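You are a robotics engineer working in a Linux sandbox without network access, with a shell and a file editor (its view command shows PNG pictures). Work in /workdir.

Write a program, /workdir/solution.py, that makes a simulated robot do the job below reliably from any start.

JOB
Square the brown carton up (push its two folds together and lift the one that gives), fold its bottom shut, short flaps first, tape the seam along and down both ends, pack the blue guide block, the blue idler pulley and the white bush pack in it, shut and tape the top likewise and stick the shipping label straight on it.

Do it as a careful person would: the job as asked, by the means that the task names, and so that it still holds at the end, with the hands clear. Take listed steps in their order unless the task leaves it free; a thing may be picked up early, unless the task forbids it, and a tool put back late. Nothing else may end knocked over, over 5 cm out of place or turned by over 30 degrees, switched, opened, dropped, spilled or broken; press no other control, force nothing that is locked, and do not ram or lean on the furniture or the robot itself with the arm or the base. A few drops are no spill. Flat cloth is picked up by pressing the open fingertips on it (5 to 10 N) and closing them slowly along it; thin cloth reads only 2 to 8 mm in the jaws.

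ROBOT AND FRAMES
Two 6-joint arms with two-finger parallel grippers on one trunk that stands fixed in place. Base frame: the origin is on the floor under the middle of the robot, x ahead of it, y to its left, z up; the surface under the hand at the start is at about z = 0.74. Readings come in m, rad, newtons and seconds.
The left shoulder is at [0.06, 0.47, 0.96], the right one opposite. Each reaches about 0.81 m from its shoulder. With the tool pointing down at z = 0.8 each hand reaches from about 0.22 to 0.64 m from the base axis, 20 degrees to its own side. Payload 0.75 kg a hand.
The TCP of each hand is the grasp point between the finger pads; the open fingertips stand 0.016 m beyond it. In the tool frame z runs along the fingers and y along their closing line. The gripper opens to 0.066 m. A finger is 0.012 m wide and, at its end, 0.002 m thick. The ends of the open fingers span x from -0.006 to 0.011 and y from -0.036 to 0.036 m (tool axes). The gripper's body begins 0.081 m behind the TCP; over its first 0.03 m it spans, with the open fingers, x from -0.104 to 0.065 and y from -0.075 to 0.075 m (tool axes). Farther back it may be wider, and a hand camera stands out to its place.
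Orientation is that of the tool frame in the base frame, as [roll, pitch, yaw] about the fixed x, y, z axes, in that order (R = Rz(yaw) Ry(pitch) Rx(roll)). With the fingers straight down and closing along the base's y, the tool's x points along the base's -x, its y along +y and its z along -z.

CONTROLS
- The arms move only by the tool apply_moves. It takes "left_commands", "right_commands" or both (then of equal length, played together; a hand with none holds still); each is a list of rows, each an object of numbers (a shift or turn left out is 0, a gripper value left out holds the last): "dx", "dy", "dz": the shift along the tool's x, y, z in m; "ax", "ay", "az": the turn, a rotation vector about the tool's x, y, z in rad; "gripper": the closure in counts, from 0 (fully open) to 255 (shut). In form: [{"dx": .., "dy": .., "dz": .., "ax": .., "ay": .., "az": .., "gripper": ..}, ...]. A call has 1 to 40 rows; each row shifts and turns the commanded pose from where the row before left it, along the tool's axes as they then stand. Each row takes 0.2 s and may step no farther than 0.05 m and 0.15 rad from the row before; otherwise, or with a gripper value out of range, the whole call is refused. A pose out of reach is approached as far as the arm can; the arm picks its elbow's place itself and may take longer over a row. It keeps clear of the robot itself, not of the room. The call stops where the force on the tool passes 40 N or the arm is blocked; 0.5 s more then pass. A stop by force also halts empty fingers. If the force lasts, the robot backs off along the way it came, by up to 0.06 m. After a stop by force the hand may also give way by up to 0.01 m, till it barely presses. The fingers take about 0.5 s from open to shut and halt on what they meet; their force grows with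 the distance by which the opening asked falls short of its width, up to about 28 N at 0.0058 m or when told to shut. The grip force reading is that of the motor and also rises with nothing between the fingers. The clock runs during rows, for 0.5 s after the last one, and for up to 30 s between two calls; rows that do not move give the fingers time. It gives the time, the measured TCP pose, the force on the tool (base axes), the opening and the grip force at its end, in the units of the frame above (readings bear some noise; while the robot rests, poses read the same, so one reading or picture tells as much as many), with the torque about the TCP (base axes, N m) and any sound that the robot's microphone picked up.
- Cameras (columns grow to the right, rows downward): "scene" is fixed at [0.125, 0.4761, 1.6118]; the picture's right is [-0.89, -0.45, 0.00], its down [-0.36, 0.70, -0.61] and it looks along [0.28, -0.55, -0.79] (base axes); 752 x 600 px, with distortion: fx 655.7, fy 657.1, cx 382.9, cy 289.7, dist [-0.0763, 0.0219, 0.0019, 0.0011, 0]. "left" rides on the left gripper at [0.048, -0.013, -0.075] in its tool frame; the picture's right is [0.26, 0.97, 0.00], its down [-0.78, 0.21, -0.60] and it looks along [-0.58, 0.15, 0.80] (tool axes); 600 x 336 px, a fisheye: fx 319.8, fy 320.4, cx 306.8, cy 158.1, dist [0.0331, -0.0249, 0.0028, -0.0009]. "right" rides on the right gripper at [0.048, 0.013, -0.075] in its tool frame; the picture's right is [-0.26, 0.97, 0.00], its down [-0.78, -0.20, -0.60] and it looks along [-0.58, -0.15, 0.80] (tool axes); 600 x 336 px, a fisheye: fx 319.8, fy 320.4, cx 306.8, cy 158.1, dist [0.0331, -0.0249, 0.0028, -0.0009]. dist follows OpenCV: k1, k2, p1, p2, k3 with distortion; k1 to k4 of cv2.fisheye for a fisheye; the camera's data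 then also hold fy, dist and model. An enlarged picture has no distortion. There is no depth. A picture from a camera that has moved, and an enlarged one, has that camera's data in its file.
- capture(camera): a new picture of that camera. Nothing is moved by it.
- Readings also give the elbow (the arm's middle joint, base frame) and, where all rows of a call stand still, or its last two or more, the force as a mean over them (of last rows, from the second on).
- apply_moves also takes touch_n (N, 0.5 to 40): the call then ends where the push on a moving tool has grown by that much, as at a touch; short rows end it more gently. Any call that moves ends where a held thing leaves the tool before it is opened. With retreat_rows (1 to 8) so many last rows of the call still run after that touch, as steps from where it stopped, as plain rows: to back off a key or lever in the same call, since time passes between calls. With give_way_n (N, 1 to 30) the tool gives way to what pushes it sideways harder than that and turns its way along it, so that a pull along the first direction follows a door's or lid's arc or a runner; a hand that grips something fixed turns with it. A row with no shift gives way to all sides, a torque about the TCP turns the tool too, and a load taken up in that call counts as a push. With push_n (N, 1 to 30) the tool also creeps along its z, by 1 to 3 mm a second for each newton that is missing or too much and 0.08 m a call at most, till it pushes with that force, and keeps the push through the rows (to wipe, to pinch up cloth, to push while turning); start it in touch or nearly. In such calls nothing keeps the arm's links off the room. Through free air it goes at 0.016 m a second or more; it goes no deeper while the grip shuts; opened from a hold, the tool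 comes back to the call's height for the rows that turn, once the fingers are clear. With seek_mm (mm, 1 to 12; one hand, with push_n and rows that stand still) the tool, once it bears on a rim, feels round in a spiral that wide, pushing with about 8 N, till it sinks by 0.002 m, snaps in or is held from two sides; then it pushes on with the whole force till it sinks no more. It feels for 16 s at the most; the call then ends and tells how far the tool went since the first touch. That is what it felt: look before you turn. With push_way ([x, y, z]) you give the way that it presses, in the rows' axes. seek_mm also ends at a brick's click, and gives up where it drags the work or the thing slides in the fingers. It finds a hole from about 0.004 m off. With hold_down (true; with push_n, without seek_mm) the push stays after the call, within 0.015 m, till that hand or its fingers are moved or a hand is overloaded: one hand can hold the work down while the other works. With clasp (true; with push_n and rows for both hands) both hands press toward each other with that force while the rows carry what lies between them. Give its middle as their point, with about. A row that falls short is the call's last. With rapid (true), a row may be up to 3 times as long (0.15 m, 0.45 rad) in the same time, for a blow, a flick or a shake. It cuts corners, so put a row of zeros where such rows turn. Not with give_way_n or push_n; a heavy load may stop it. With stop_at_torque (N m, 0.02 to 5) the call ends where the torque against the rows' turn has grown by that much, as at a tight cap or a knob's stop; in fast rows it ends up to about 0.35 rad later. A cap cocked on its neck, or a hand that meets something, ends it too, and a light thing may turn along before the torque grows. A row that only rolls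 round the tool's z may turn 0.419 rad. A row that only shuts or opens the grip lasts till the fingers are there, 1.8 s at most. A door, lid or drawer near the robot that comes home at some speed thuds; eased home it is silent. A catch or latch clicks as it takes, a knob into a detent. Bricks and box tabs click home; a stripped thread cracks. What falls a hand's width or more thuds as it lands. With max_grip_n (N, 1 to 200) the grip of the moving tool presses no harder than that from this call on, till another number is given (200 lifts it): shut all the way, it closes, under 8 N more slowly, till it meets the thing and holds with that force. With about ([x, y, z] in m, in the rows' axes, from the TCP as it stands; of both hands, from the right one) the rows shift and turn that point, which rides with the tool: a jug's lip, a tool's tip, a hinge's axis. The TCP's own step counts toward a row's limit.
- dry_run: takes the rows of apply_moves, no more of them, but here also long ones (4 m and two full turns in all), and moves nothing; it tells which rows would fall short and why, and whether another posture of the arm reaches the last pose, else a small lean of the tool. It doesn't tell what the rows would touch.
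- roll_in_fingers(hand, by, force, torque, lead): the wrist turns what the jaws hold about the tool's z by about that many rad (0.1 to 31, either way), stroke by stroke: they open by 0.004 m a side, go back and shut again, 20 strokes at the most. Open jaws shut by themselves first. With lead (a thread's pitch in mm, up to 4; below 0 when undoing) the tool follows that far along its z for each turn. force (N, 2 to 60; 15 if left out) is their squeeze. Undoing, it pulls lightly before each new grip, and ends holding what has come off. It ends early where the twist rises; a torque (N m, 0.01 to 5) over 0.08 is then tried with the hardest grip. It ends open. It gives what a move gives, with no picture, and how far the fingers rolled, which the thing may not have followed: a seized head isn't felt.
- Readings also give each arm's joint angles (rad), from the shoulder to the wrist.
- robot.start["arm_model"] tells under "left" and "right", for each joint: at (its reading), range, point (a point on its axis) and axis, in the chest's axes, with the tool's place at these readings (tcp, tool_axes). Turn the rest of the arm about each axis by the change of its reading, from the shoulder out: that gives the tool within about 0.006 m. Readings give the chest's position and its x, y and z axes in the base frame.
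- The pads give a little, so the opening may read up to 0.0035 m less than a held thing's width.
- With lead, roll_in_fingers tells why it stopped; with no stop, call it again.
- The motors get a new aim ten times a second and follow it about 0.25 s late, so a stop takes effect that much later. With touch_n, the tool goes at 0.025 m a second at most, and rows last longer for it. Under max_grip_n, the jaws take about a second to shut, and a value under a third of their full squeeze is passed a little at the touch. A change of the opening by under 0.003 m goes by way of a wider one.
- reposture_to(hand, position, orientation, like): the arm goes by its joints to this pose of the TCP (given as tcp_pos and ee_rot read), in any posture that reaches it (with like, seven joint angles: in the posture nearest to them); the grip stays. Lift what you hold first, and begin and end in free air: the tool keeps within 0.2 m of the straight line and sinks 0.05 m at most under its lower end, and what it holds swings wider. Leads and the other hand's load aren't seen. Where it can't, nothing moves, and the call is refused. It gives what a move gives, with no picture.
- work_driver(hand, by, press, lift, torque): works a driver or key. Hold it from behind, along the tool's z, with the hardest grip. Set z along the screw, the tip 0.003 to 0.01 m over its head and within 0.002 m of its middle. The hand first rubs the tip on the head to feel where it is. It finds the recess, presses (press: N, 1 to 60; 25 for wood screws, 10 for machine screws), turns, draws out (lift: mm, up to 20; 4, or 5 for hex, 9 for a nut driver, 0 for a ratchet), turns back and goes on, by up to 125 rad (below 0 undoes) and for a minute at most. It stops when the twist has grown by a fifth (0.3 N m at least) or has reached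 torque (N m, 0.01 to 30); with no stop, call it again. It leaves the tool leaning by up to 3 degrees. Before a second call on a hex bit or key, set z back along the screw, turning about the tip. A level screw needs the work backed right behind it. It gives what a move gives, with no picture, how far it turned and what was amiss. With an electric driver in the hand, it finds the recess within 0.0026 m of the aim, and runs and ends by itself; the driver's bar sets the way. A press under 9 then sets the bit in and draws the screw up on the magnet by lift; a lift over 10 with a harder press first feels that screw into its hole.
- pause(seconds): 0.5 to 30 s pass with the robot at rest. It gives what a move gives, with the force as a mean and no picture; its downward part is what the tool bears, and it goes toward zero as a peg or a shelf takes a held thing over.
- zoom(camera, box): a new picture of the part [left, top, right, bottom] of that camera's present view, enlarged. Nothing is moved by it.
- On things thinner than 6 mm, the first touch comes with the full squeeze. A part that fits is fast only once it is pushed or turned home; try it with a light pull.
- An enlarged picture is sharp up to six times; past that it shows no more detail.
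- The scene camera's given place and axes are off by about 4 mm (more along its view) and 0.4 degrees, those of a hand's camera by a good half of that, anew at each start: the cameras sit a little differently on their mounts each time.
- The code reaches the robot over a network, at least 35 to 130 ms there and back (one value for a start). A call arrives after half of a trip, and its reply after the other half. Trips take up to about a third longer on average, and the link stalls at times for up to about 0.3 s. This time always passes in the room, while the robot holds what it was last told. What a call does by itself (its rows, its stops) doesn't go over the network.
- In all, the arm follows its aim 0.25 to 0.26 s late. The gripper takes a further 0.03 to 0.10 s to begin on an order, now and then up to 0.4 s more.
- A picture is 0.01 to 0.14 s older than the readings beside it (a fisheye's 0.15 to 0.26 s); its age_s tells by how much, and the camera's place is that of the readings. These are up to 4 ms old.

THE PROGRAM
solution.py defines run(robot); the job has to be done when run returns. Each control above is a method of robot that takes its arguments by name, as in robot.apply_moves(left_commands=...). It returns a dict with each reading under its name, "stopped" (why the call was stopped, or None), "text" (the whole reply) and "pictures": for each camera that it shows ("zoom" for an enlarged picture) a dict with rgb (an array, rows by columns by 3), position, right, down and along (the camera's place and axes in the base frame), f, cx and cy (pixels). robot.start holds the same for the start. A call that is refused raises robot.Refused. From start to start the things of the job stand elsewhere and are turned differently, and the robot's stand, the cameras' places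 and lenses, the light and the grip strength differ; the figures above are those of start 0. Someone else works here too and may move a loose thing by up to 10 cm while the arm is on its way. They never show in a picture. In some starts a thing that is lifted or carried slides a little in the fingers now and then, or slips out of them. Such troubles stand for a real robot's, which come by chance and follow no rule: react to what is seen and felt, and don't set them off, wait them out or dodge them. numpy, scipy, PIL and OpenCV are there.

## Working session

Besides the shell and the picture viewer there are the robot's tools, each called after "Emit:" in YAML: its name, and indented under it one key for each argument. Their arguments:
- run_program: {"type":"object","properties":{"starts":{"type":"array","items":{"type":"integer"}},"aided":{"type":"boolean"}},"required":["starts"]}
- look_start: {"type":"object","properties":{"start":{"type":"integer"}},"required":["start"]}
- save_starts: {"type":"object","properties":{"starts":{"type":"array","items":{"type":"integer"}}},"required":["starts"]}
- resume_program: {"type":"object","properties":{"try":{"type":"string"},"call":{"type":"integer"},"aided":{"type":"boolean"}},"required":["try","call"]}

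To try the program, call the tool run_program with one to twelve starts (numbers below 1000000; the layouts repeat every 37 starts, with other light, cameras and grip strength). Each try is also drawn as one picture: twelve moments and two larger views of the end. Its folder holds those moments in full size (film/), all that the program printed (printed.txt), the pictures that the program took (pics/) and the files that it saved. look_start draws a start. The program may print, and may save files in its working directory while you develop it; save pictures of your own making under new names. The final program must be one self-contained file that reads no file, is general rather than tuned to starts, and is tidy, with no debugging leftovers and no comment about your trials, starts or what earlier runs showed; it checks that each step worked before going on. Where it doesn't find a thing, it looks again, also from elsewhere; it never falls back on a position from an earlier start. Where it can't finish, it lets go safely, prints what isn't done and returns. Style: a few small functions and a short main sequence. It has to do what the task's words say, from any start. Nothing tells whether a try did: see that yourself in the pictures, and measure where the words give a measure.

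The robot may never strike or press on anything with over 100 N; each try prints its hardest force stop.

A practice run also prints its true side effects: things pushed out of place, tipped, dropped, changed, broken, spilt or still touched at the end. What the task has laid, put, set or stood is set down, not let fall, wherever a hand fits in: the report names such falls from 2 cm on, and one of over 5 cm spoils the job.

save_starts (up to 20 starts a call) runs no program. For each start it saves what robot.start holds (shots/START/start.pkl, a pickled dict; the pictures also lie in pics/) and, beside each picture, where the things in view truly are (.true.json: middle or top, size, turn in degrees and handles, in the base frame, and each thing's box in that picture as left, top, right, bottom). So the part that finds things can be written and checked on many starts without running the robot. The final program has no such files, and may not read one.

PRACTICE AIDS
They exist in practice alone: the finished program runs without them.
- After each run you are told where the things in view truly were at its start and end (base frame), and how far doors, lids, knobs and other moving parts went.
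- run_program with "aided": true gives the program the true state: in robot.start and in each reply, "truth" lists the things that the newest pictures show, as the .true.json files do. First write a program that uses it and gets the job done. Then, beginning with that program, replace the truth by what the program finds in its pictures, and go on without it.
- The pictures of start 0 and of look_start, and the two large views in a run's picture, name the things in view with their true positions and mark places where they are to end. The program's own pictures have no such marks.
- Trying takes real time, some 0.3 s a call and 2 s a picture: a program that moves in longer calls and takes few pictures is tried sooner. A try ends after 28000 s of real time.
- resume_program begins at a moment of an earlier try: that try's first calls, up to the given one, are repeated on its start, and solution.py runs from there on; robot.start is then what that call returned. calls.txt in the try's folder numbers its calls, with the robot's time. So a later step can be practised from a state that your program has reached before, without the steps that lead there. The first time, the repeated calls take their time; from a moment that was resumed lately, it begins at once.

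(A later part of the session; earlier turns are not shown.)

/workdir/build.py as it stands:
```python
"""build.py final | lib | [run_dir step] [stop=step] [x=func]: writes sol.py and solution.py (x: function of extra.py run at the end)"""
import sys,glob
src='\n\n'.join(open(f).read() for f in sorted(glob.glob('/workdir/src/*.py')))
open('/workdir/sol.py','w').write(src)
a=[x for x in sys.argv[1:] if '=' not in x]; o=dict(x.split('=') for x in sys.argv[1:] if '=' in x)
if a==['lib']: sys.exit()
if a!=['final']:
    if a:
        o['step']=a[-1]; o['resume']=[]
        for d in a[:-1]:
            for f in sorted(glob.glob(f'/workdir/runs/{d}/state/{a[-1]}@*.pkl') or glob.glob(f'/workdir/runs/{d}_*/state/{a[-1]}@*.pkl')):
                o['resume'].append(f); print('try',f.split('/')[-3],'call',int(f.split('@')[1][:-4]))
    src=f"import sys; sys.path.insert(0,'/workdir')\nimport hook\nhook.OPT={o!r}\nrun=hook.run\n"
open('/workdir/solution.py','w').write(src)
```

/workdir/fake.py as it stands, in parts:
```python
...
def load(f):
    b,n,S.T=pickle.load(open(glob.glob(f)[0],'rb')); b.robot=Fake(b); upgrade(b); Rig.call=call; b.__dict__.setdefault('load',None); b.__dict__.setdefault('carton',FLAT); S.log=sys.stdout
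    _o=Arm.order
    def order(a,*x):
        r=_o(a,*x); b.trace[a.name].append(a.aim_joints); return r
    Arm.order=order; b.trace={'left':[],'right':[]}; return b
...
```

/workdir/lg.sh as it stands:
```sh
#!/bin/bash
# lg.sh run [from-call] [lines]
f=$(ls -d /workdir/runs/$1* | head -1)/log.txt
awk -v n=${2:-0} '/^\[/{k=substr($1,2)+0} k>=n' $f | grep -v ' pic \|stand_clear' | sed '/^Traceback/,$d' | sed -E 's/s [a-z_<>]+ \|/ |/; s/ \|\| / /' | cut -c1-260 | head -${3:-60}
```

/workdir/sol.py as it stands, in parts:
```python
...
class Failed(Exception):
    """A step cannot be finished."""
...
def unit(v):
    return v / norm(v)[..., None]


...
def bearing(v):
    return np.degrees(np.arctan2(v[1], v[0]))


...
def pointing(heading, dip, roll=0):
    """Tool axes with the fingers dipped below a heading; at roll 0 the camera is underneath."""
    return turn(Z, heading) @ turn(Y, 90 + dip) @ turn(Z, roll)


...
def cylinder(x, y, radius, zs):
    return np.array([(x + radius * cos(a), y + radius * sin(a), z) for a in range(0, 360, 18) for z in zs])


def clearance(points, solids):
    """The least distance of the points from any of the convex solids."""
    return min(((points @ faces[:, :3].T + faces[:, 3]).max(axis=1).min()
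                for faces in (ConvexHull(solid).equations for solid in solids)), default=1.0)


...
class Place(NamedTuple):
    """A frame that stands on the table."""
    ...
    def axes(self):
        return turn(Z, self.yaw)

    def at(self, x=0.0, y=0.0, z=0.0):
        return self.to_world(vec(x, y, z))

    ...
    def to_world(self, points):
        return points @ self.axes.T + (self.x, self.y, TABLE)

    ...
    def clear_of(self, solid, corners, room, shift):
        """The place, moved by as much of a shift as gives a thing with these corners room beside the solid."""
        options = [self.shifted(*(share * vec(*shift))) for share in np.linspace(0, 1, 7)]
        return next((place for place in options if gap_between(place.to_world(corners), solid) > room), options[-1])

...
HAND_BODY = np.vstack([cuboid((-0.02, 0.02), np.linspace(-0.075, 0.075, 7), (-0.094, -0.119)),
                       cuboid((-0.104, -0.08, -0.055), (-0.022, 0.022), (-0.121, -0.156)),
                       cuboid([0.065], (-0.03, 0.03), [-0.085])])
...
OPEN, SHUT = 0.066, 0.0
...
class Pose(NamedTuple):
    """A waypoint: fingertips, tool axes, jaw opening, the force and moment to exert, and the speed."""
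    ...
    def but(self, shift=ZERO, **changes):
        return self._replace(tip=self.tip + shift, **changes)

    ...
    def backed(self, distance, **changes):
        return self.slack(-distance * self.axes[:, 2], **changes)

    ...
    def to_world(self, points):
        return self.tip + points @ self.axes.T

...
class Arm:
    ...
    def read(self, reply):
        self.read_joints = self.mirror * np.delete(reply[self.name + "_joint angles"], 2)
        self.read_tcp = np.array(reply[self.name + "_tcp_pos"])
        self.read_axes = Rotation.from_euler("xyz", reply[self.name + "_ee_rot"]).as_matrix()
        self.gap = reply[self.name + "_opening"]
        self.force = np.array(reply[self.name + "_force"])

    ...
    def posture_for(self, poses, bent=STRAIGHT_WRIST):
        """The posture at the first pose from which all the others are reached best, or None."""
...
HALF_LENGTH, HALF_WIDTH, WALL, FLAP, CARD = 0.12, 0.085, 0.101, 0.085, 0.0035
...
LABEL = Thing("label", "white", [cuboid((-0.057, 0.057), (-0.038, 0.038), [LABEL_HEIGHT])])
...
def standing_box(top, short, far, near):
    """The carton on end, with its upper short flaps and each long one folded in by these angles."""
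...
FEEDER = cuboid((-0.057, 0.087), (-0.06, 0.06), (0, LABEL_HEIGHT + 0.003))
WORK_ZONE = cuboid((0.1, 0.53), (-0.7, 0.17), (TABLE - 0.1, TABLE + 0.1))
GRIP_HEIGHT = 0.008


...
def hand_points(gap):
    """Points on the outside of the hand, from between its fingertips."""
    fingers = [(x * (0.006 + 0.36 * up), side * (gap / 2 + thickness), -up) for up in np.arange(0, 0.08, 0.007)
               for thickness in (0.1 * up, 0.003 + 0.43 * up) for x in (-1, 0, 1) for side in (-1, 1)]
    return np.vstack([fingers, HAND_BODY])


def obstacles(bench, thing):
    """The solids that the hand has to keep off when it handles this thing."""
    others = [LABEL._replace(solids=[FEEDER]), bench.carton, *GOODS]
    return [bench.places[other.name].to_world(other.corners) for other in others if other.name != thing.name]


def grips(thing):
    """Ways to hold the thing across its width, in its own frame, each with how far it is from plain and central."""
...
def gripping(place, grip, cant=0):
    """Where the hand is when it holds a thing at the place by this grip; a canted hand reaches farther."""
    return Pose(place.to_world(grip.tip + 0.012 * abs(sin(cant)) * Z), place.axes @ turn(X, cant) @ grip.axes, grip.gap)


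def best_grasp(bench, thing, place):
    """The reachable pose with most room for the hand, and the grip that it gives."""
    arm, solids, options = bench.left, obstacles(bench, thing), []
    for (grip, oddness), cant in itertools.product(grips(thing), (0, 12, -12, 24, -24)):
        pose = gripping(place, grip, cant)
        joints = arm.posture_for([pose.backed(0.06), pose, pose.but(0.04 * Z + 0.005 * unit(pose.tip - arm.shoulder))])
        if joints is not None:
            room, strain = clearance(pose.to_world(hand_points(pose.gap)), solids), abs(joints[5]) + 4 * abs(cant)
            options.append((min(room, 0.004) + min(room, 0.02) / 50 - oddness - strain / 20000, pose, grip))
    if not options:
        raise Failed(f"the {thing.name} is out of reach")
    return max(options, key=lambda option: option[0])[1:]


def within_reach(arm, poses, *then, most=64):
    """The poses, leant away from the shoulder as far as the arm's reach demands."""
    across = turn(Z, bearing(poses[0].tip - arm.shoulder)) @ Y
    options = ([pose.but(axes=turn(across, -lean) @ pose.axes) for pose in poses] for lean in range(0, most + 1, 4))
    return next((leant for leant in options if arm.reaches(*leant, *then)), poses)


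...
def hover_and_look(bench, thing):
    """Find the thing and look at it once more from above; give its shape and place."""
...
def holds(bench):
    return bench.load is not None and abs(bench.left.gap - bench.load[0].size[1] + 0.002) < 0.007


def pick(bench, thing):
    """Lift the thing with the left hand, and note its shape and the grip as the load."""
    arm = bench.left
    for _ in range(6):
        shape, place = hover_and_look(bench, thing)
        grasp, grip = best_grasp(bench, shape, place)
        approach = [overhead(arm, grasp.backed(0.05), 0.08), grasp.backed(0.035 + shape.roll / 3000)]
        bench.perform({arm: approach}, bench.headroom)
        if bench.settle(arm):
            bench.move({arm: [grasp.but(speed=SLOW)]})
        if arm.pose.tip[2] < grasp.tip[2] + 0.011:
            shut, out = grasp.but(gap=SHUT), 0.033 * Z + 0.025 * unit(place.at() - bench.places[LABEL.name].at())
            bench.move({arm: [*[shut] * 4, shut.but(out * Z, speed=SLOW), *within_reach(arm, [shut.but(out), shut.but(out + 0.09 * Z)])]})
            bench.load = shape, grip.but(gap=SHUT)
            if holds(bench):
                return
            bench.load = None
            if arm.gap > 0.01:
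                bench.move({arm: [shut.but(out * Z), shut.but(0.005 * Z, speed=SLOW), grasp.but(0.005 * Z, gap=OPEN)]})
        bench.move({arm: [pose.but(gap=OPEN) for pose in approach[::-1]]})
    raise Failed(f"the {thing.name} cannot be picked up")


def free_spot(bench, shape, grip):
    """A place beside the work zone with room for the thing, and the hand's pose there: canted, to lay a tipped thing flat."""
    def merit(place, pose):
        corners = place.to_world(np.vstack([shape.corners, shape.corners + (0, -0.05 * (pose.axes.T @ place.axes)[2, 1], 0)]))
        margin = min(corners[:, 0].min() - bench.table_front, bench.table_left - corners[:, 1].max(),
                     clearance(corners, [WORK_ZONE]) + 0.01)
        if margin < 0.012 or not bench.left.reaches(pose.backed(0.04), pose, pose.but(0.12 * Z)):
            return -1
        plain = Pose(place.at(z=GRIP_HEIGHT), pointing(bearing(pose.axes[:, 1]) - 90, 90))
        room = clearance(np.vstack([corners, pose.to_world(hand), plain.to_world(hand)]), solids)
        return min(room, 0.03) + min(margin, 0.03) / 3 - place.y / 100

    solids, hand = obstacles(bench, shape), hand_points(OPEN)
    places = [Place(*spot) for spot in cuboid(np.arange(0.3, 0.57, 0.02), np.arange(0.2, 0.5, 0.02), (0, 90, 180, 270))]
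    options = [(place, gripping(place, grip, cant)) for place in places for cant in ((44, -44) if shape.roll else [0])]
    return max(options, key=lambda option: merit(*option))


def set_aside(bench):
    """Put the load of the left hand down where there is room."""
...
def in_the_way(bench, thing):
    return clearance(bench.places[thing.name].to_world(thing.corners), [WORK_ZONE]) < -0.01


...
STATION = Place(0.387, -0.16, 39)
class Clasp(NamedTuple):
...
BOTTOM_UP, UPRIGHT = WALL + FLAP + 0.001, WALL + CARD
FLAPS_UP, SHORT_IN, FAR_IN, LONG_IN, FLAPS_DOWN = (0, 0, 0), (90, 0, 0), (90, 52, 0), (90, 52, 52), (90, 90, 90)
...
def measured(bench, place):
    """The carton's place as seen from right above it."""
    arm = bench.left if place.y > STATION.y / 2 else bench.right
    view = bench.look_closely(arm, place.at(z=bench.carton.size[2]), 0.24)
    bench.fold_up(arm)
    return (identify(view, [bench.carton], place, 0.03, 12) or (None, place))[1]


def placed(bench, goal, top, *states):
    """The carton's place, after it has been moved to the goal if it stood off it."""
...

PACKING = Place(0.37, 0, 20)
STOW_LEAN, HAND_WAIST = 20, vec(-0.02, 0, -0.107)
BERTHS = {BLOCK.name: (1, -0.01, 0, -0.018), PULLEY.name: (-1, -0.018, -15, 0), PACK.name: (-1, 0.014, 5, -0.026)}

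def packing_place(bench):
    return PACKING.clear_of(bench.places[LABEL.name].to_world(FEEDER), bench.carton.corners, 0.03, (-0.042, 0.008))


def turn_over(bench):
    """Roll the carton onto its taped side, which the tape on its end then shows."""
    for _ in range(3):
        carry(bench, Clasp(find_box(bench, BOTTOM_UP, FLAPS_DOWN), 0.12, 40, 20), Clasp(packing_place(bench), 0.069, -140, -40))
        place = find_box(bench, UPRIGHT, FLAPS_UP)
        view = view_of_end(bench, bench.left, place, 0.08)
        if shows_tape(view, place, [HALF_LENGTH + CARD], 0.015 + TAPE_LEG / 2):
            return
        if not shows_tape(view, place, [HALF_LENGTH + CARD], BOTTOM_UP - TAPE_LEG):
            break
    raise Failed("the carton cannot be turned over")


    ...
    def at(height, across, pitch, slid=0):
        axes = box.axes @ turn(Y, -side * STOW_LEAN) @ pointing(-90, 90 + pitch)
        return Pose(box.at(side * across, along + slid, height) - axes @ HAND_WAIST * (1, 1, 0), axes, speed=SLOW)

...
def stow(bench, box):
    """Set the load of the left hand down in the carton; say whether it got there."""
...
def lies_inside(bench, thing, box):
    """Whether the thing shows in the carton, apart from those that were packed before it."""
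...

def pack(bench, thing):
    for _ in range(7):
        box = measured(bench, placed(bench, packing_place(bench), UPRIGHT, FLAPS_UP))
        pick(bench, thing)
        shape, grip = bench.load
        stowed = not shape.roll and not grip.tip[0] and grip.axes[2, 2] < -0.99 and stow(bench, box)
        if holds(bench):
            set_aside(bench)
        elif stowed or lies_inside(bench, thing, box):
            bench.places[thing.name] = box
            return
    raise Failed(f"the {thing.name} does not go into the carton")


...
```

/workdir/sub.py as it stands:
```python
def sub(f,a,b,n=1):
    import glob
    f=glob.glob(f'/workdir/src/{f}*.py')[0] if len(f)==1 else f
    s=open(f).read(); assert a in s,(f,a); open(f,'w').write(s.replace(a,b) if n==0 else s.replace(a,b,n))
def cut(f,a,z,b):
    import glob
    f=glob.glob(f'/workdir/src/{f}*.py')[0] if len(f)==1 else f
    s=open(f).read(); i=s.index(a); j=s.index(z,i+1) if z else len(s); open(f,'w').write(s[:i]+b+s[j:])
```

View /workdir/tmp/a.png

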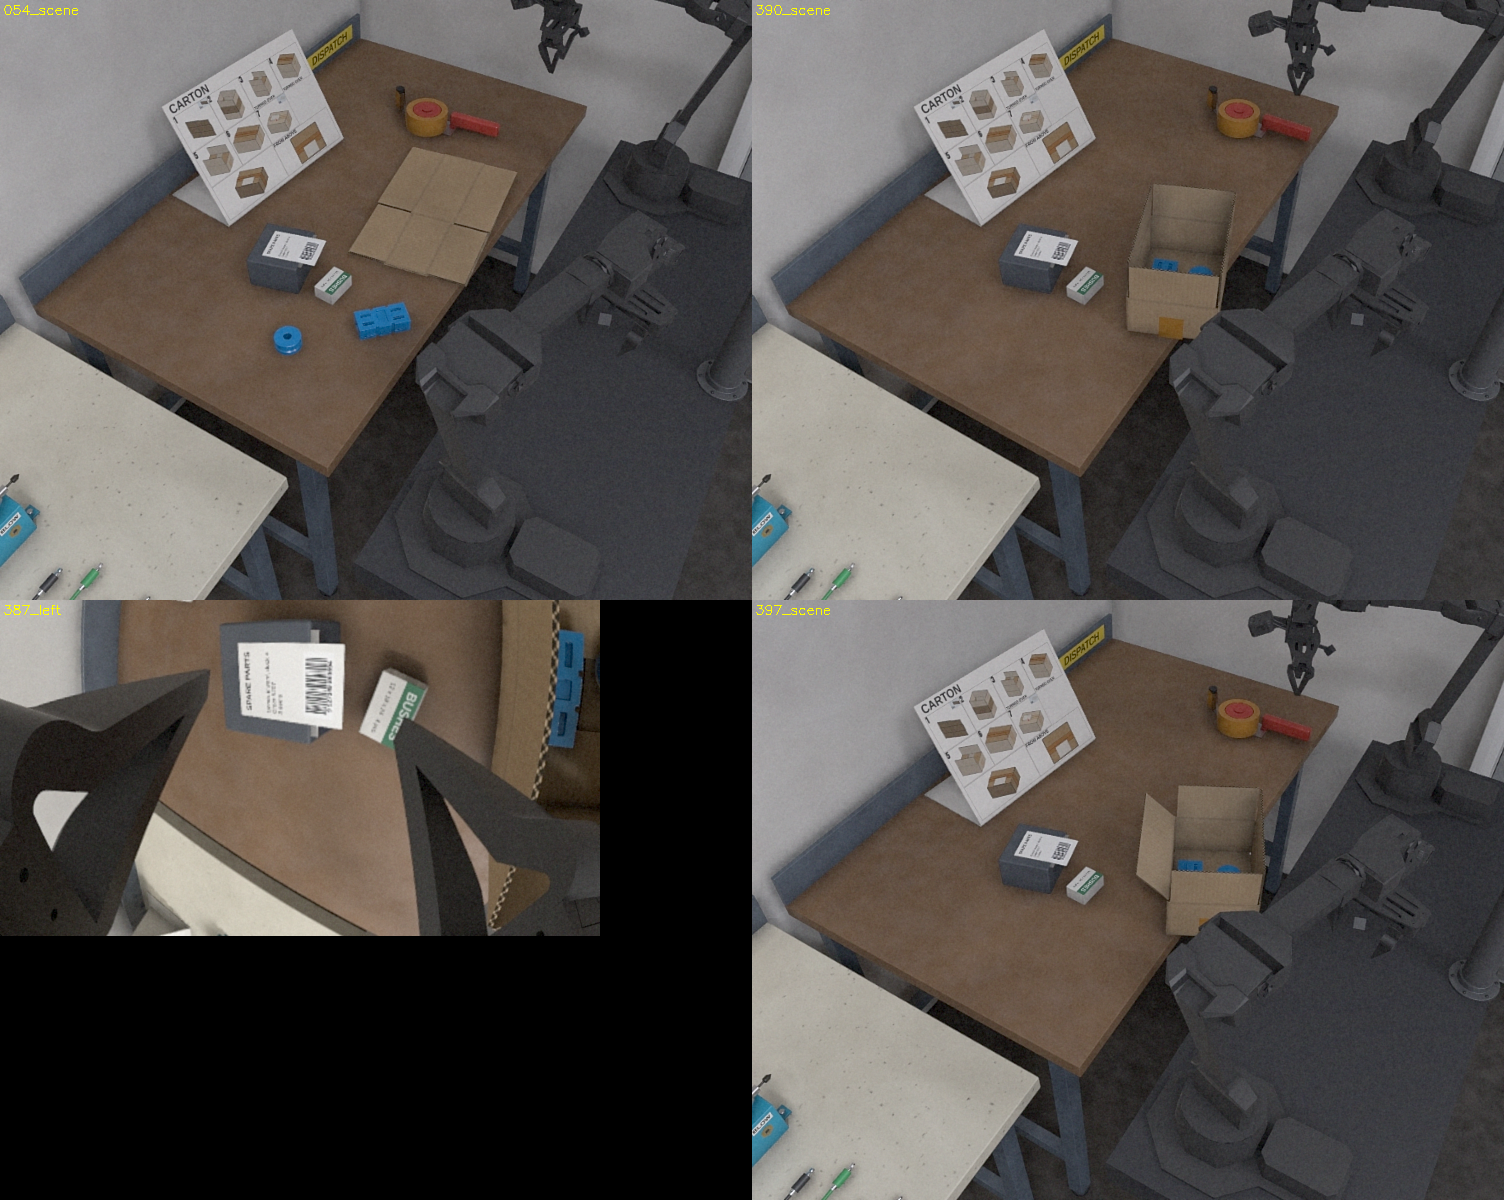

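```bash
cd /workdir && cat > tmp/e.py <<'EOF'
from sub import *
sub('d','''    return np.vstack([fingers, HAND_BODY])
''','''    return np.vstack([fingers, HAND_BODY, cylinder(0, 0, 0.04, (-0.16, -0.19, -0.22))])


def hand_room(pose, solids):
    """How far the hand keeps from the solids at the pose and on its way there."""
    return clearance(np.vstack([pose.backed(back).to_world(hand_points(pose.gap)) for back in (0, 0.05)]), solids)
''')
cut('d','def best_grasp','def within_reach','''def grasps(arm, thing, place):
    """The poses in which the arm can take the thing, each with the grip that it gives and how awkward it is."""
    for (grip, oddness), cant in itertools.product(grips(thing), (0, 12, -12, 24, -24)):
        pose = gripping(place, grip, cant)
        joints = arm.posture_for([pose.backed(0.06), pose, pose.but(0.04 * Z + 0.005 * unit(pose.tip - arm.shoulder))])
        if joints is not None:
            yield pose, grip, oddness + (abs(joints[5]) + 4 * abs(cant)) / 20000


def best_grasp(bench, thing, place):
    """The pose with most room for the hand, and the grip that it gives."""
    def merit(pose, _, awkwardness):
        room = hand_room(pose, solids)
        return min(room, 0.004) + min(room, 0.02) / 50 - awkwardness

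    solids, options = obstacles(bench, thing), list(grasps(bench.left, thing, place))
    if not options:
        raise Failed(f"the {thing.name} is out of reach")
    return max(options, key=lambda option: merit(*option))[:2]


def packing_place(bench):
    return PACKING.clear_of(bench.places[LABEL.name].to_world(FEEDER), OPEN_BOX, 0.03, (-0.042, 0.008))


def is_hemmed_in(bench, thing, place):
    """Whether the label's feeder and the carton, where that is packed, leave the hand no room at the thing."""
    solids = bench.places[LABEL.name].to_world(FEEDER), packing_place(bench).to_world(OPEN_BOX)
    return all(hand_room(pose, solids) < 0.004 for pose, _, _ in grasps(bench.left, thing, place))


''')
sub('d','''GRIP_HEIGHT = 0.008
''','''PACKING, OPEN_BOX = Place(0.37, 0, 20), standing_box(WALL + CARD, 0, 0, 0).corners
GRIP_HEIGHT = 0.008
''')
sub('d','''def pick(bench, thing):
    """Lift the thing with the left hand, and note its shape and the grip as the load."""
''','''def pick(bench, thing, unless=None):
    """Lift the thing with the left hand, and note its shape and the grip as the load; say whether that was done."""
''')
sub('d','''        shape, place = hover_and_look(bench, thing)
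''','''        shape, place = hover_and_look(bench, thing)
        if unless and unless(bench, shape, place):
            return False
''')
sub('d','''            if holds(bench):
                return
''','''            if holds(bench):
                return True
''')
sub('d','''        plain = Pose(place.at(z=GRIP_HEIGHT), pointing(bearing(pose.axes[:, 1]) - 90, 90))
        room = clearance(np.vstack([corners, pose.to_world(hand), plain.to_world(hand)]), solids)
''','''        plain = Pose(place.at(z=GRIP_HEIGHT), pointing(bearing(pose.axes[:, 1]) - 90, 90), OPEN)
        room = min(clearance(corners, solids), hand_room(pose.but(gap=OPEN), solids), hand_room(plain, solids))
''')
sub('d','''    solids, hand = obstacles(bench, shape), hand_points(OPEN)
''','''    solids = [*obstacles(bench, shape), packing_place(bench).to_world(OPEN_BOX)]
''')
sub('d','''    return clearance(bench.places[thing.name].to_world(thing.corners), [WORK_ZONE]) < -0.01
''','''    place = bench.places[thing.name]
    return clearance(place.to_world(thing.corners), [WORK_ZONE]) < -0.01 or is_hemmed_in(bench, thing, place)
''')
sub('i','''PACKING = Place(0.37, 0, 20)
''','')
cut('i','def packing_place','def turn_over','')
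cut('i','def pack(',None,'''def fetch(bench, thing):
    """Pick the thing up, after moving the carton off if need be; say whether it can go straight in."""
    if not pick(bench, thing, unless=is_hemmed_in):
        placed(bench, STATION, UPRIGHT, FLAPS_UP)
        pick(bench, thing)
        return False
    shape, grip = bench.load
    return not shape.roll and not grip.tip[0] and grip.axes[2, 2] < -0.99


def pack(bench, thing):
    for _ in range(7):
        box = measured(bench, placed(bench, packing_place(bench), UPRIGHT, FLAPS_UP))
        stowed = fetch(bench, thing) and stow(bench, box)
        if holds(bench):
            set_aside(bench)
        elif stowed or lies_inside(bench, thing, box):
            bench.places[thing.name] = box
            return
    raise Failed(f"the {thing.name} does not go into the carton")
''')
EOF
python3 - <<'EOF'
exec(open('tmp/e.py').read())
EOF
python3 build.py lib; cat tmp/mc_pick.py; cat fake.py | head -60
```

```text
import sys; sys.path.insert(0,'/workdir')
from fake import *
import sol,json,multiprocessing,collections
def one(seed):
    n=seed%37; b=load('runs/081_start0/state/2@*'); S.log=sys.stdout if 'V' in os.environ else open(os.devnull,'w'); T={}; rng=np.random.default_rng(seed); out=[]
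    for f in glob.glob(f'shots/{n}/pics/*.true.json'):
        d=json.load(open(f)); T.update({t['name']:t for t in (d if isinstance(d,list) else d['things'])})
    b.places.update(tplaces(T)); b.table_front=.28; b.table_left=.45
    Bench.look=lambda s,arm=None:type("V",(),{"blank":lambda *a:0})()
    sol.locate=lambda v,t,p,r,s:(p,1 if not t.roll else 0); sol.holds=lambda b:b.load is not None
    th=GOODS[rng.integers(3)]
    if not in_the_way(b,th): b.carton=standing_box(UPRIGHT,0,0,0); b.places['carton']=packing_place(b)
    p=b.places[th.name]
    for _ in range(200):
        q=Place(*(p.at()+rng.uniform(.04,.1)*turn(Z,rng.uniform(0,360))@X)[:2],p.yaw+rng.uniform(-20,20))
        if all(gap_between(q.to_world(th.corners),s)>.005 for s in obstacles(b,th)) and q.x>.26: break
    else: return seed,None,[]
    b.places[th.name]=q
    _m=Rig.move
    def mv(s,plan):
        for a in s.arms: s.trace[a.name]=[a.aim_joints]
        r=_m(s,plan)
        for a in plan:
            Q=np.array(s.trace[a.name])
            if abs(Q[:,4]).min()<.1: out.append('straight '+who())
            if min(map(a.margin,Q))<0: out.append('limit '+who())
            if any(a.forward(x).meets_stand() for x in Q): out.append('stand '+who())
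            c=min(clearance(a.forward(x).to_world(hand_points(.05)),obstacles(b,th)) for x in Q)
            if c<-.003: out.append(f'hit {c*1000:.0f} '+who())
        return r
    Rig.move=mv
    try: pick(b,th); set_aside(b)
    except Failed as e: out.append('FAIL '+'<'.join(f.name for f in traceback.extract_tb(e.__traceback__)[1:-2])+' '+str(e))
    return seed,f'{th.name} {mm(q[:2])} y{q.yaw:.0f} {"flat" if b.carton is FLAT else "box"}',out
if __name__=='__main__':
    with multiprocessing.Pool(4,maxtasksperchild=1) as P:
        R=P.map(one,list(map(int,sys.argv[1:])) or range(240),1)
    for s,q,o in R:
        if o: print(s,q,*o)
    print(sum(q is not None for s,q,o in R))
"""offline kinematic run of a step: fake.py state.pkl 'code using b' """
import sys,pickle,glob
from hook import *
class Fake:
    def __init__(s,b): s.b=b; s.t=0
def call(b,control,**k):
    for a in b.arms:
        a.read_joints=a.aim_joints-a.joint_error; a.gap=a.sent_gap
    if control=='apply_moves': b.robot.t+=.2*len(next(iter(k.values())))+.6
    return {'stopped':None}
def load(f):
    b,n,S.T=pickle.load(open(glob.glob(f)[0],'rb')); b.robot=Fake(b); upgrade(b); Rig.call=call; b.__dict__.setdefault('load',None); b.__dict__.setdefault('carton',FLAT); S.log=sys.stdout
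    _o=Arm.order
    def order(a,*x):
        r=_o(a,*x); b.trace[a.name].append(a.aim_joints); return r
    Arm.order=order; b.trace={'left':[],'right':[]}; return b
def report(b):
    for a in b.arms:
        q=np.array(b.trace[a.name]); b.trace[a.name]=[]
        if len(q): print(a.name,'margin %.2f'%min(map(a.margin,q)),'min|q5| %.2f'%abs(q[:,4]).min(),q.min(0).round(2),q.max(0).round(2),'t',round(b.robot.t))
```

```bash
cd /workdir && ./lg.sh 109_start22 160 12; grep -n "=====\|RETRY\|^  ! " runs/109_start41*/log.txt | cut -c1-200; grep -A1 "=====" runs/109_start41*/log.txt | grep "^\[" | cut -c1-20 | tr '\n' ' '
```

```text
[160] 292 | l 382,-22,842 e 1,-1,1 f -2,2,1 o0 C 378,-236,747 y-1 up-0 p0 w2
[161] 296 | l 365,-45,751 e -16,-23,10 f -2,8,5 o0 | r 366,-422,744 e -4,17,-0 f 2,-4,-2 o10 C 373,-209,747 y-1 up0 p0 w2
[162] 299 | l 378,-41,762 e -3,-19,21 f -5,10,20 o0 | r 375,-398,865 e 3,-20,-4 f 2,-16,-0 o9 C 384,-195,806 y-2 up-0 p-17 w2
  ! call 163 raise_fold<square_up stopped in row 6 (right hand): the arm was blocked (hand on something outside) {}
[163] 301 | l 391,-32,765 e 0,0,0 f -2,1,-0 o0 | r 393,-383,896 e 0,0,0 f 0,0,2 o11 C 399,-191,761 y-2 up0 p-4 w2
[164] 303 | l 381,-25,840 e -0,-4,-1 f -0,-0,-2 o0 | r 367,-459,843 e -3,1,-2 f -0,0,-2 o11 C 399,-192,747 y-2 up-0 p0 w2
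    FLIP left reposture<<genexpr>
[170] 316 | l 244,80,959 e -1,1,-5 f -2,2,1 o66 C 399,-192,747 y-2 up-0 p0 w2
    see carton8/0 398,-196 y-1.5 m0.83 ERR -1,-4 y0.2
    see carton8/0 398,-204 y-1.5 m0.84 ERR -1,-12 y0.2
    see carton60/0 388,-166 y-3.0 m0.78 ERR -11,27 y-1.3
    see carton60/0 380,-120 y-3.0 m0.43 ERR -19,72 y-1.3
1:===== 0 find the carton
38:===== 1 find the other things
68:===== 2 make room
84:===== 3 square the carton up
132:===== 4 stand it on end
140:===== 5 fold the short bottom flaps
159:===== 6 fold the long bottom flaps
184:===== 7 tape the bottom
196:  ! call 183 run_tape<tape_seam stopped in row 2 (right hand): the held thing left the tool {}
276:  ! call 259 follows<roll_tape  {'heard': 'rip'}
280:  ! call 262 follows<roll_tape  {'heard': 'rip'}
284:  ! call 265 follows<roll_tape  {'heard': 'rip, rip, rip'}
286:  ! call 266 follows<roll_tape  {'heard': 'rip'}
289:  ! call 268 follows<roll_tape  {'heard': 'rip, snap'}
310:===== 8 turn the carton over
329:===== 9 pack the guide block
399:===== 10 pack the idler pulley
426:===== 11 pack the bush pack
455:===== 12 fold the short top flaps
485:===== 13 fold the long top flaps
518:===== 14 tape the top
533:  ! call 505 follows<roll_tape  {'heard': 'rip'}
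536:  ! call 507 follows<roll_tape  {'heard': 'snap, rip'}
538:  ! call 508 follows<roll_tape  {'heard': 'rip'}
541:  ! call 510 follows<roll_tape  {'heard': 'snap, rip, snap, rip'}
543:  ! call 511 run_tape<tape_seam  {'heard': 'rip'}
548:  ! call 515 lay_gun<put_gun  {'heard': 'snap'}
572:  ! call 541 follows<roll_tape  {'heard': 'rip, snap, rip'}
575:  ! call 543 follows<roll_tape  {'heard': 'snap, rip'}
577:  ! call 544 follows<roll_tape  {'heard': 'rip'}
580:  ! call 546 follows<roll_tape  {'heard': 'rip'}
584:  ! call 549 follows<roll_tape  {'heard': 'rip, rip, rip'}
586:  ! call 550 follows<roll_tape  {'heard': 'rip'}
589:  ! call 552 follows<roll_tape  {'heard': 'rip, snap, rip, snap'}
610:===== 15 stick the label on
643:===== 16 put the tape gun back
[1] 5s stand_clear<v [52] 99s stand_clear [73] 122s look_close [89] 156s stand_clea [125] 244s carry<sta [133] 269s stand_cle [150] 332s stand_cle [171] 390s stand_cle [292] 704s stand_cle [313] 765s stand_cle [384] 957s stand_cle [409] 1010s stand_cl [434] 1062s stand_cl [461] 1153s stand_cl [490] 1228s stand_cl [575] 1458s stand_cl [608] 1548s look_clo 
```

```bash
cd /workdir && cat src/h_tape.py src/e_gun.py src/j_label.py
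```

```text
# ------------------------------------------------------------------ taping

ROLLER_RADIUS, HANDLE_END = 0.013, vec(-0.18, -0.027, 0.029)
SHOWN = -0.135, 0.045, 95
TAPE_LEG = np.linspace(0.005, 0.045, 12)


def rolling(hold, place, top, along, up, slant, forwards=0, down=0):
    """The gun with its roller by the seam, slanted up from the seam's direction and pressed on."""
    axes = place.axes @ turn(X, slant) @ np.column_stack([-Y, Z, -X])
    return gun_pose(hold, place.at(0, along, top + up), axes, place.axes @ (0, forwards, -down))


def tape_ways(hold, place, top):
    """For the right end, the top and the left end: the gun's way there, its way along, and which way it presses."""
    edge, lift = HALF_LENGTH + CARD, ROLLER_RADIUS
    end = edge + lift
    faces = (([(-end - 0.03, 0.02, 148), (-end - 0.02, -0.042, 148), (-end, -0.042, 148, 8)],
              [(-end, 0.008, 150, 8), (-end, 0.03, 145, 4)], Y),
             ([(-0.1, 0.03, 115), (-0.1, lift, 98, 0, 11)], [(-0.04, lift, 88, 0, 11)], -Z),
             ([], [(edge, lift, 80, 0, 11)], -Z),
             ([(end + 0.004, lift, 60), (end + 0.002, -0.01, 38), (end - 0.006, -0.014, 33, -8)],
              [(end - 0.006, -0.068, 33, -8), (end + 0.02, -0.065, 35), (end + 0.07, -0.05, 60), (end + 0.1, 0, 80)], -Y))
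    return [([rolling(hold, place, top, *stage) for stage in there], [rolling(hold, place, top, *stage) for stage in along],
             place.axes @ way) for there, along, way in faces]


def pressing_top(arm, place, top, x, y, swing, gap, force):
    """Waypoints that bring the fingertips down on the shut carton."""
    down = Pose(place.at(x, y, top + 0.006), arm.radial(place.at(), 48 + min(swing, 0) / 3, swing), gap, -force * Z, speed=SLOW)
    return within_reach(arm, [down.slack(0.09 * Z), down.slack(0.05 * Z), down.but(0.02 * Z), down])


def seen_hold(bench, place, top):
    """How the gun lies in the right hand, from where the left camera sees its roller over the seam; or None."""
    def taped(across, low, high):
        patch = cuboid(across, [SHOWN[0]], top + SHOWN[1] + np.arange(low, high, 0.002))
        return view.sample("tape", place.to_world(shifts[:, None] + patch)).mean(axis=1)

    view = bench.look(bench.left)
    shifts = cuboid(np.arange(-0.05, 0.05, 0.001), [0], np.arange(-0.03, 0.03, 0.002))
    band, flank = np.arange(-0.022, 0.023, 0.002), np.arange(0.025, 0.032, 0.002)
    merit = taped(band, -0.01, 0.02) - taped([*flank, *-flank], -0.01, 0.02) - taped(band, -0.022, -0.013)
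    if merit.max() < 0.4:
        return None
    across, _, up = shifts[merit.argmax()] - (bench.right.pose.tip - bench.right.aim.tip) @ place.axes
    droop = rotation(-Y * across / (ROLLER - HANDLE_END)[0])
    return Pose(HANDLE_END + droop @ (GUN_HOLD.tip - HANDLE_END) + up * X, droop @ GUN_HOLD.axes)


def roll_tape(bench, faces, aside):
    """Roll the gun over the faces unless it snags or is lost; the left hand steps aside for it half way."""
    left, right = bench.arms

    def follows(way):
        return bench.move({right: way}) and has_gun(right) and (right.aim.tip - right.pose.tip) @ faces[0][2] < 0.03

    for there, along, push in faces:
        if there:
            right.trim = ZERO
            if not follows(there):
                return
        else:
            bench.move({left: aside})
        bench.bear(right, push)
        if not follows(along):
            return


def run_tape(bench, place, top):
    left, right = bench.arms
    beside, shown = rolling(GUN_HOLD, place, top, -0.19, 0.07, 90), rolling(GUN_HOLD, place, top, *SHOWN)
    astride = pressing_top(left, place, top, 0, 0.07, 15, OPEN, 11)
    aside = pressing_top(left, place, top, 0.065, 0.02, -25, SHUT, 13)
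    take_gun(bench)
    bench.travel({left: astride + aside}, TABLE + top + 0.11)
    bench.move({left: astride})
    bench.travel({right: sum((there + along for there, along, _ in tape_ways(GUN_HOLD, place, top)), [beside, shown])}, TABLE)
    bench.move({right: [shown]})
    hold = has_gun(right) and seen_hold(bench, place, top)
    if hold:
        roll_tape(bench, tape_ways(hold, place, top), [astride[1], astride[1].but(gap=SHUT), *aside[1:]])
    above = rolling(GUN_HOLD, place, top, np.clip(place.to_local(right.aim.tip)[1], -0.18, 0.18), 0.07, 90)
    bench.move({right: [above]})
    bench.move({left: [left.aim.slack(0.05 * Z), aside[0].but(place.axes @ (0.1, 0.04, 0), speed=FAST)]})
    bench.fold_up(left)
    bench.move({right: [beside.but(speed=0.12)]})


def view_of_end(bench, arm, place, height):
    """A view of the carton's end wall on the arm's side, at this height."""
    target = place.at(0, arm.side * HALF_LENGTH, height)
    for out, up, across, roll in itertools.product((0.14, 0.1), (0.15, 0.2, 0.26), (0, -0.06, -0.12, 0.06), (0, 40, -40, 90, -90)):
        pose = eye_pose(arm, target + place.axes @ (across, arm.side * out, up), target, roll)
        if pose.tip[2] > bench.headroom - 0.01 and arm.reaches(pose):
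            bench.travel({arm: [pose]}, HIGH)
            view = bench.look(arm)
            bench.fold_up(arm)
            return view
    raise Failed("the end of the carton cannot be looked at")


def shows_tape(view, place, alongs, heights):
    """Whether the middle of a face is warmer in colour, or more glossy, than the card to both sides of it."""
    def excess(tone):
        values = view.sample(tone, place.to_world(cuboid((-0.012, 0.012, -0.05, 0.05), alongs, heights))).reshape(2, 2, -1)
        return values[0].max(axis=0) - values[1].max(axis=0)

    return np.mean((excess("warm") > 0.08) | (excess("light") > 0.15)) > 0.7


def is_taped(bench, arm, place, top):
    """Whether tape runs along the arm's half of the seam and down that end."""
    view, end = view_of_end(bench, arm, place, top - 0.03), arm.side * (HALF_LENGTH + CARD)
    return shows_tape(view, place, np.linspace(end / 3, end, 16), [top]) and shows_tape(view, place, [end], top - TAPE_LEG)


def tape_seam(bench, top):
    place = placed(bench, STATION, top, LONG_IN)
    for _ in range(6):
        run_tape(bench, place, top)
        put_gun(bench, GUN_PARK)
        place = placed(bench, STATION, top, FLAPS_DOWN)
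        if all(is_taped(bench, arm, place, top) for arm in bench.arms):
            return
    raise Failed("the tape does not stick")
# ------------------------------------------------------------------ the tape gun

GUN_GRIP = Pose(vec(-0.07, -0.027, 0.005), pointing(0, 47, 180))
GUN_HOLD = Pose(vec(-0.063, -0.027, 0.007), pointing(0, 42, 180))
GUN_MASS_CENTRE, GUN_WEIGHT = vec(0.0, -0.015, 0.029), 4.4
GUN_PARK, GUN_SPOT = Place(0.52, -0.61, 0), Place(0.54, -0.49, 0)


def gun_pose(grip, roller, axes, force=ZERO, speed=SLOW):
    """The hand's pose that puts the gun's roller at a point, bears the gun and presses the roller with a force."""
    to_tip, weight = axes @ (grip.tip - ROLLER), GUN_WEIGHT * Z
    twist = np.cross(force, to_tip) + np.cross(axes @ (GUN_MASS_CENTRE - grip.tip), weight)
    return Pose(roller + to_tip, axes @ grip.axes, SHUT, force + weight, twist, speed)


def gun_over(place, grip, height, speed=SLOW):
    return gun_pose(grip, place.to_world(ROLLER) + height * Z, place.axes, speed=speed)


def has_gun(arm):
    return 0.012 < arm.gap < 0.03


def gun_grasp(arm, place):
    """The grasp on the handle, swung a little if the wrist's limits ask for it; None if it is out of reach."""
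    grasp = gripping(place, GUN_GRIP).but(gap=0.05)
    swung = [grasp.but(axes=turn(Z, swing) @ grasp.axes) for swing in (0, 3, -3, 6, -6, 9, -9, 12, -12)]
    return next((pose for pose in swung if arm.reaches(pose, pose.but(0.12 * Z))), None)


def find_gun(bench):
    """How and where the gun lies, seen from close by if possible."""
    def close_by(shapes, reach, swing):
        place = bench.places[GUN.name]
        return identify(bench.look_closely(bench.right, place.at(-0.05), 0.34), shapes, place, reach, swing)

    sighting = close_by([GUN._replace(proof=0.65)], 0.04, 20)
    if not sighting:
        sighting = bench.find(SHAPES[GUN.name], 0.7, 180)
        sighting = close_by(SHAPES[GUN.name], 0.09, 180) or sighting
    bench.places[GUN.name] = sighting[1]
    return sighting


def gripped(grasp, lift):
    """Waypoints that come down on the gun, grip it and lift it a little."""
    shut = grasp.but(gap=SHUT)
    return [grasp.backed(0.06, gap=OPEN), grasp.but(gap=OPEN), shut, shut, shut, shut.but(lift * Z)]


def laying_over(arm, shape, place):
    """Ways to take a gun on its edge by the roll and to lay it over onto its plate."""
    side = np.sign(shape.roll)
    for lean, yaw, most in itertools.product((0, 20, -20, 40, -40), (0, 180), (0, 30)):
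        grip = Pose(vec(0, -0.004 * side, 0.054), pointing(yaw, 90 + lean)).backed(0.024)
        over = turn(X, -42 * side)
        down = gripping(GUN_SPOT.shifted(0, -0.06 * side), Pose(over @ grip.tip + 0.019 * Z, over @ grip.axes))
        yield within_reach(arm, gripped(gripping(place, grip), 0.05), most=most), [down.but(0.06 * Z), down]


def hanging(arm, shape, place):
    """Ways to hang an upturned gun by the end of its handle and to lay it down again, nose first."""
    for lean, yaw, turned in itertools.product((0, 20, -20, 40, -40), (0, 180), (15, -25)):
        grasp = gripping(place, Pose(vec(-0.165, 0.027, 0.012), pointing(0, 90 + lean, yaw)))
        arc = [Pose(vec(0.1, -0.027, 0.012) - turn(Y, angle) @ X * (0.275 - 0.015 * sin(angle)),
                    pointing(0, 80 - 25 * sin(angle), yaw + shape.roll)) for angle in range(75, -1, -15)]
        swing = [arc[0].but(vec(-0.1, 0, 0.06), axes=turn(Y, 45) @ arc[0].axes), arc[0].but(0.06 * Z)]
        yield gripped(grasp, 0.08), [gripping(GUN_SPOT._replace(yaw=turned), pose) for pose in swing + arc]


def swinging(arm, shape, place):
    """Ways to take a gun that lies flat by its handle and to slide it round on the table."""
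    for share, along, yaw in itertools.product((1, 0.6), (-0.09, -0.13), (0, 180)):
        grip = Pose(vec(along, -0.027, 0.008), pointing(yaw, 90))
        way = [gripping(place.towards(GUN_SPOT, part), grip) for part in np.linspace(0, share, 7)]
        yield [gripped(way[0], 0.008) + [pose.but(0.008 * Z) for pose in way] + way[-1:]]


def dragging(arm, shape, place):
    """Ways to draw a gun nearer with the fingertips pressed on its roll."""
    start = Pose(place.at(z=shape.size[2] + 0.003), arm.radial(place.at(), 90), 0.03, -12 * Z)
    for share in 1.2, 0.6:
        end = start.but(share * (GUN_SPOT.at() - place.at()))
        yield [within_reach(arm, [start.slack(0.06 * Z), start.slack(0.01 * Z), start, end], most=44)]


def fetch_gun(bench, shape, place):
    """Bring a gun that lies awkwardly to where it can be gripped for use."""
    def merit(ways):
        room = clearance(ways[0][1].to_world(hand_points(OPEN)), obstacles(bench, GUN))
        return all(arm.reaches(*way) for way in ways), min(room, 0.005)

    arm, method = bench.right, {0: swinging, 90: laying_over, 180: hanging}[abs(shape.roll)]
    ways = max([*method(arm, shape, place), *dragging(arm, shape, place)], key=merit)
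    first, *others = ([pose.but(speed=SLOW) for pose in way] for way in ways)
    bench.travel({arm: [overhead(arm, first[0], 0.08), *first]}, bench.headroom)
    bench.move({arm: first[:1]})
    bench.settle(arm)
    bench.move({arm: first[1:]})
    if others and arm.gap > 0.012:
        bench.perform({arm: others[0]}, others[0][0].tip[2])
    elif others:
        bench.move({arm: first[1:2]})
    away = arm.aim.backed(0.06, gap=OPEN)
    bench.move({arm: [arm.aim.slack(gap=OPEN)] * 2 + [away, overhead(arm, away, 0.08)]})
    bench.places[GUN.name] = GUN_SPOT


def take_gun(bench):
    arm = bench.right
    for _ in range(9):
        shape, place = find_gun(bench)
        grasp = gun_grasp(arm, place)
        if shape.roll or not grasp or abs(place.yaw) > 50 or clearance(grasp.to_world(HAND_BODY), obstacles(bench, GUN)) < 0.01:
            fetch_gun(bench, shape, place)
            continue
        bench.perform({arm: [grasp.but(0.12 * Z), grasp.but(0.05 * Z), grasp.but(speed=SLOW)]}, bench.headroom)
        bench.move({arm: [grasp.but(gap=SHUT)] * 4 + [gun_over(place, GUN_GRIP, 0.06).but(axes=grasp.axes)]})
        if has_gun(arm):
            return
        bench.move({arm: [grasp.but(0.12 * Z)]})
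    raise Failed("the tape gun cannot be picked up")


def lay_gun(bench, place):
    arm, down = bench.right, gun_grasp(bench.right, place) or gripping(place, GUN_GRIP).but(gap=0.05)
    above = gun_over(place, GUN_GRIP, 0.12).but(axes=down.axes)
    bench.travel({arm: [above, down]}, above.tip[2])
    if has_gun(arm):
        bench.move({arm: [above.but(-0.09 * Z), down.but(gap=SHUT, speed=CREEP)]})
        bench.move({arm: [arm.aim.slack(gap=0.05)] * 2 + [down.but(0.06 * Z, speed=SLOW), down.but(0.12 * Z)]})
    bench.places[GUN.name] = place


def put_gun(bench, goal):
    """See to it that the gun lies at the goal."""
    for _ in range(6):
        if has_gun(bench.right):
            lay_gun(bench, goal)
        shape, place = find_gun(bench)
        if not shape.roll and place.is_near(goal, 0.025, 18):
            return
        take_gun(bench)
    raise Failed("the tape gun cannot be put in its place")


def make_room(bench):
    clear_goods(bench)
    if bench.places[GUN.name].to_world(GUN.corners)[:, 1].max() > GUN_PARK.y + 0.07:
        put_gun(bench, GUN_PARK)
# ------------------------------------------------------------------ the label

LABEL_PINCH, LABEL_OFFSET = -0.047, 0.039
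STUCK_LABEL = LABEL._replace(solids=[LABEL.corners + (UPRIGHT - LABEL_HEIGHT) * Z])
PEELING = ((0.1, 0.05, 20, 0.03), (0.015, 0.035, 20, 0.03), (0.003, 0, 20, 0.03), *[(0.003, 0, 20, SHUT)] * 3,
           (0.023, 0.005, 20, SHUT), (0.063, 0.01, 20, SHUT), (0.11, 0.01, 20, SHUT))
LAYING = ((0.13, -0.012, 20, SHUT), (0.08, -0.012, 20, SHUT), (0.05, -0.012, 20, SHUT), (0.03, -0.005, 22, SHUT),
          (0.009, 0, 27, SHUT), (0.013, 0, 27, 0.012), (0.013, 0.04, 27, 0.012), (0.12, 0.06, 27, 0.012))


def pinching(place, level, stages, swing, roll):
    """A hand with one finger over and one under the near end of a label that lies at the place and level."""
    return [Pose(place.at(LABEL_PINCH - back, -swing / 2200, level + up),
                 place.axes @ turn(Y, dip + swing ** 2 / 200) @ pointing(swing, 0, roll),
                 gap, speed=CREEP if up < 0.07 else SLOW) for up, back, dip, gap in stages]


def label_target(arm, box):
    return box.shifted(LABEL_OFFSET, 0)._replace(yaw=box.yaw - 90 * arm.side)


def label_ways(bench, feeder):
    """The carton's place, an arm, and its ways that peel the label off and lay it on in one and the same grip."""
    for goal in STATION, STATION.shifted(-0.04, 0):
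        box = placed(bench, goal, UPRIGHT, FLAPS_DOWN)
        for arm, swing, roll in itertools.product(bench.arms, (0, -10, 10, -20, 20, -30, 30), (90, -90)):
            peeling = pinching(feeder, LABEL_HEIGHT, PEELING, swing, roll)
            laying = pinching(label_target(arm, box), UPRIGHT, LAYING, swing, roll)
            room = clearance(peeling[1].to_world(HAND_BODY), [box.to_world(bench.carton.corners)])
            if room > 0.012 and arm.reaches(*peeling) and arm.reaches(*laying):
                return box, arm, peeling, laying
    raise Failed("the label is out of reach")


def dabbing(arm, box, stops):
    ways = [pressing_top(arm, box, UPRIGHT, LABEL_OFFSET, arm.side * along, 0, SHUT, 10) for along in stops]
    dabs = [pose for *_, down in ways for pose in (down.slack(0.02 * Z), down, down, down, down.slack(0.02 * Z))]
    return [ways[0][0], *dabs, ways[-1][0]]


def find_label(bench):
    _, place = bench.find([LABEL], 0.25, 60)
    closer = identify(bench.look_closely(bench.left, place.at(z=LABEL_HEIGHT), 0.22), [LABEL], place, 0.12, 30)
    return closer[1] if closer else place


def follow_closely(bench, arm, way, steps):
    bench.travel({arm: way}, TABLE + 0.23)
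    bench.move({arm: way[:2]})
    bench.settle(arm, X + Y + Z)
    bench.move({arm: way[2:steps]})


def press_label(bench, box, arm, leaving):
    """The other hand presses the free end down and holds it while the arm slides out; then it presses the rest."""
    other = bench.other(arm)
    first = dabbing(other, box, (0.044, 0.022, 0.003))
    bench.perform({other: first[:-2]}, HIGH)
    bench.move({arm: leaving})
    bench.move({other: first[-2:] + dabbing(other, box, (-0.012, -0.028, -0.046))})


def stick_label(bench):
    for _ in range(4):
        box, arm, peeling, laying = label_ways(bench, find_label(bench))
        bench.fold_up(bench.other(arm))
        follow_closely(bench, arm, peeling, len(peeling))
        follow_closely(bench, arm, laying, 5)
        press_label(bench, box, arm, laying[5:])
        bench.fold_up(*bench.arms)
        view, target = bench.look_closely(bench.right, box.at(z=UPRIGHT), 0.25), label_target(arm, box)
        sighting = identify(view, [STUCK_LABEL], target, 0.08, 30)
        if sighting:
            if not sighting[1].is_near(target, 0.03, 8):
                raise Failed("the label is not straight")
            return
    raise Failed("the label does not come off its feeder")
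```

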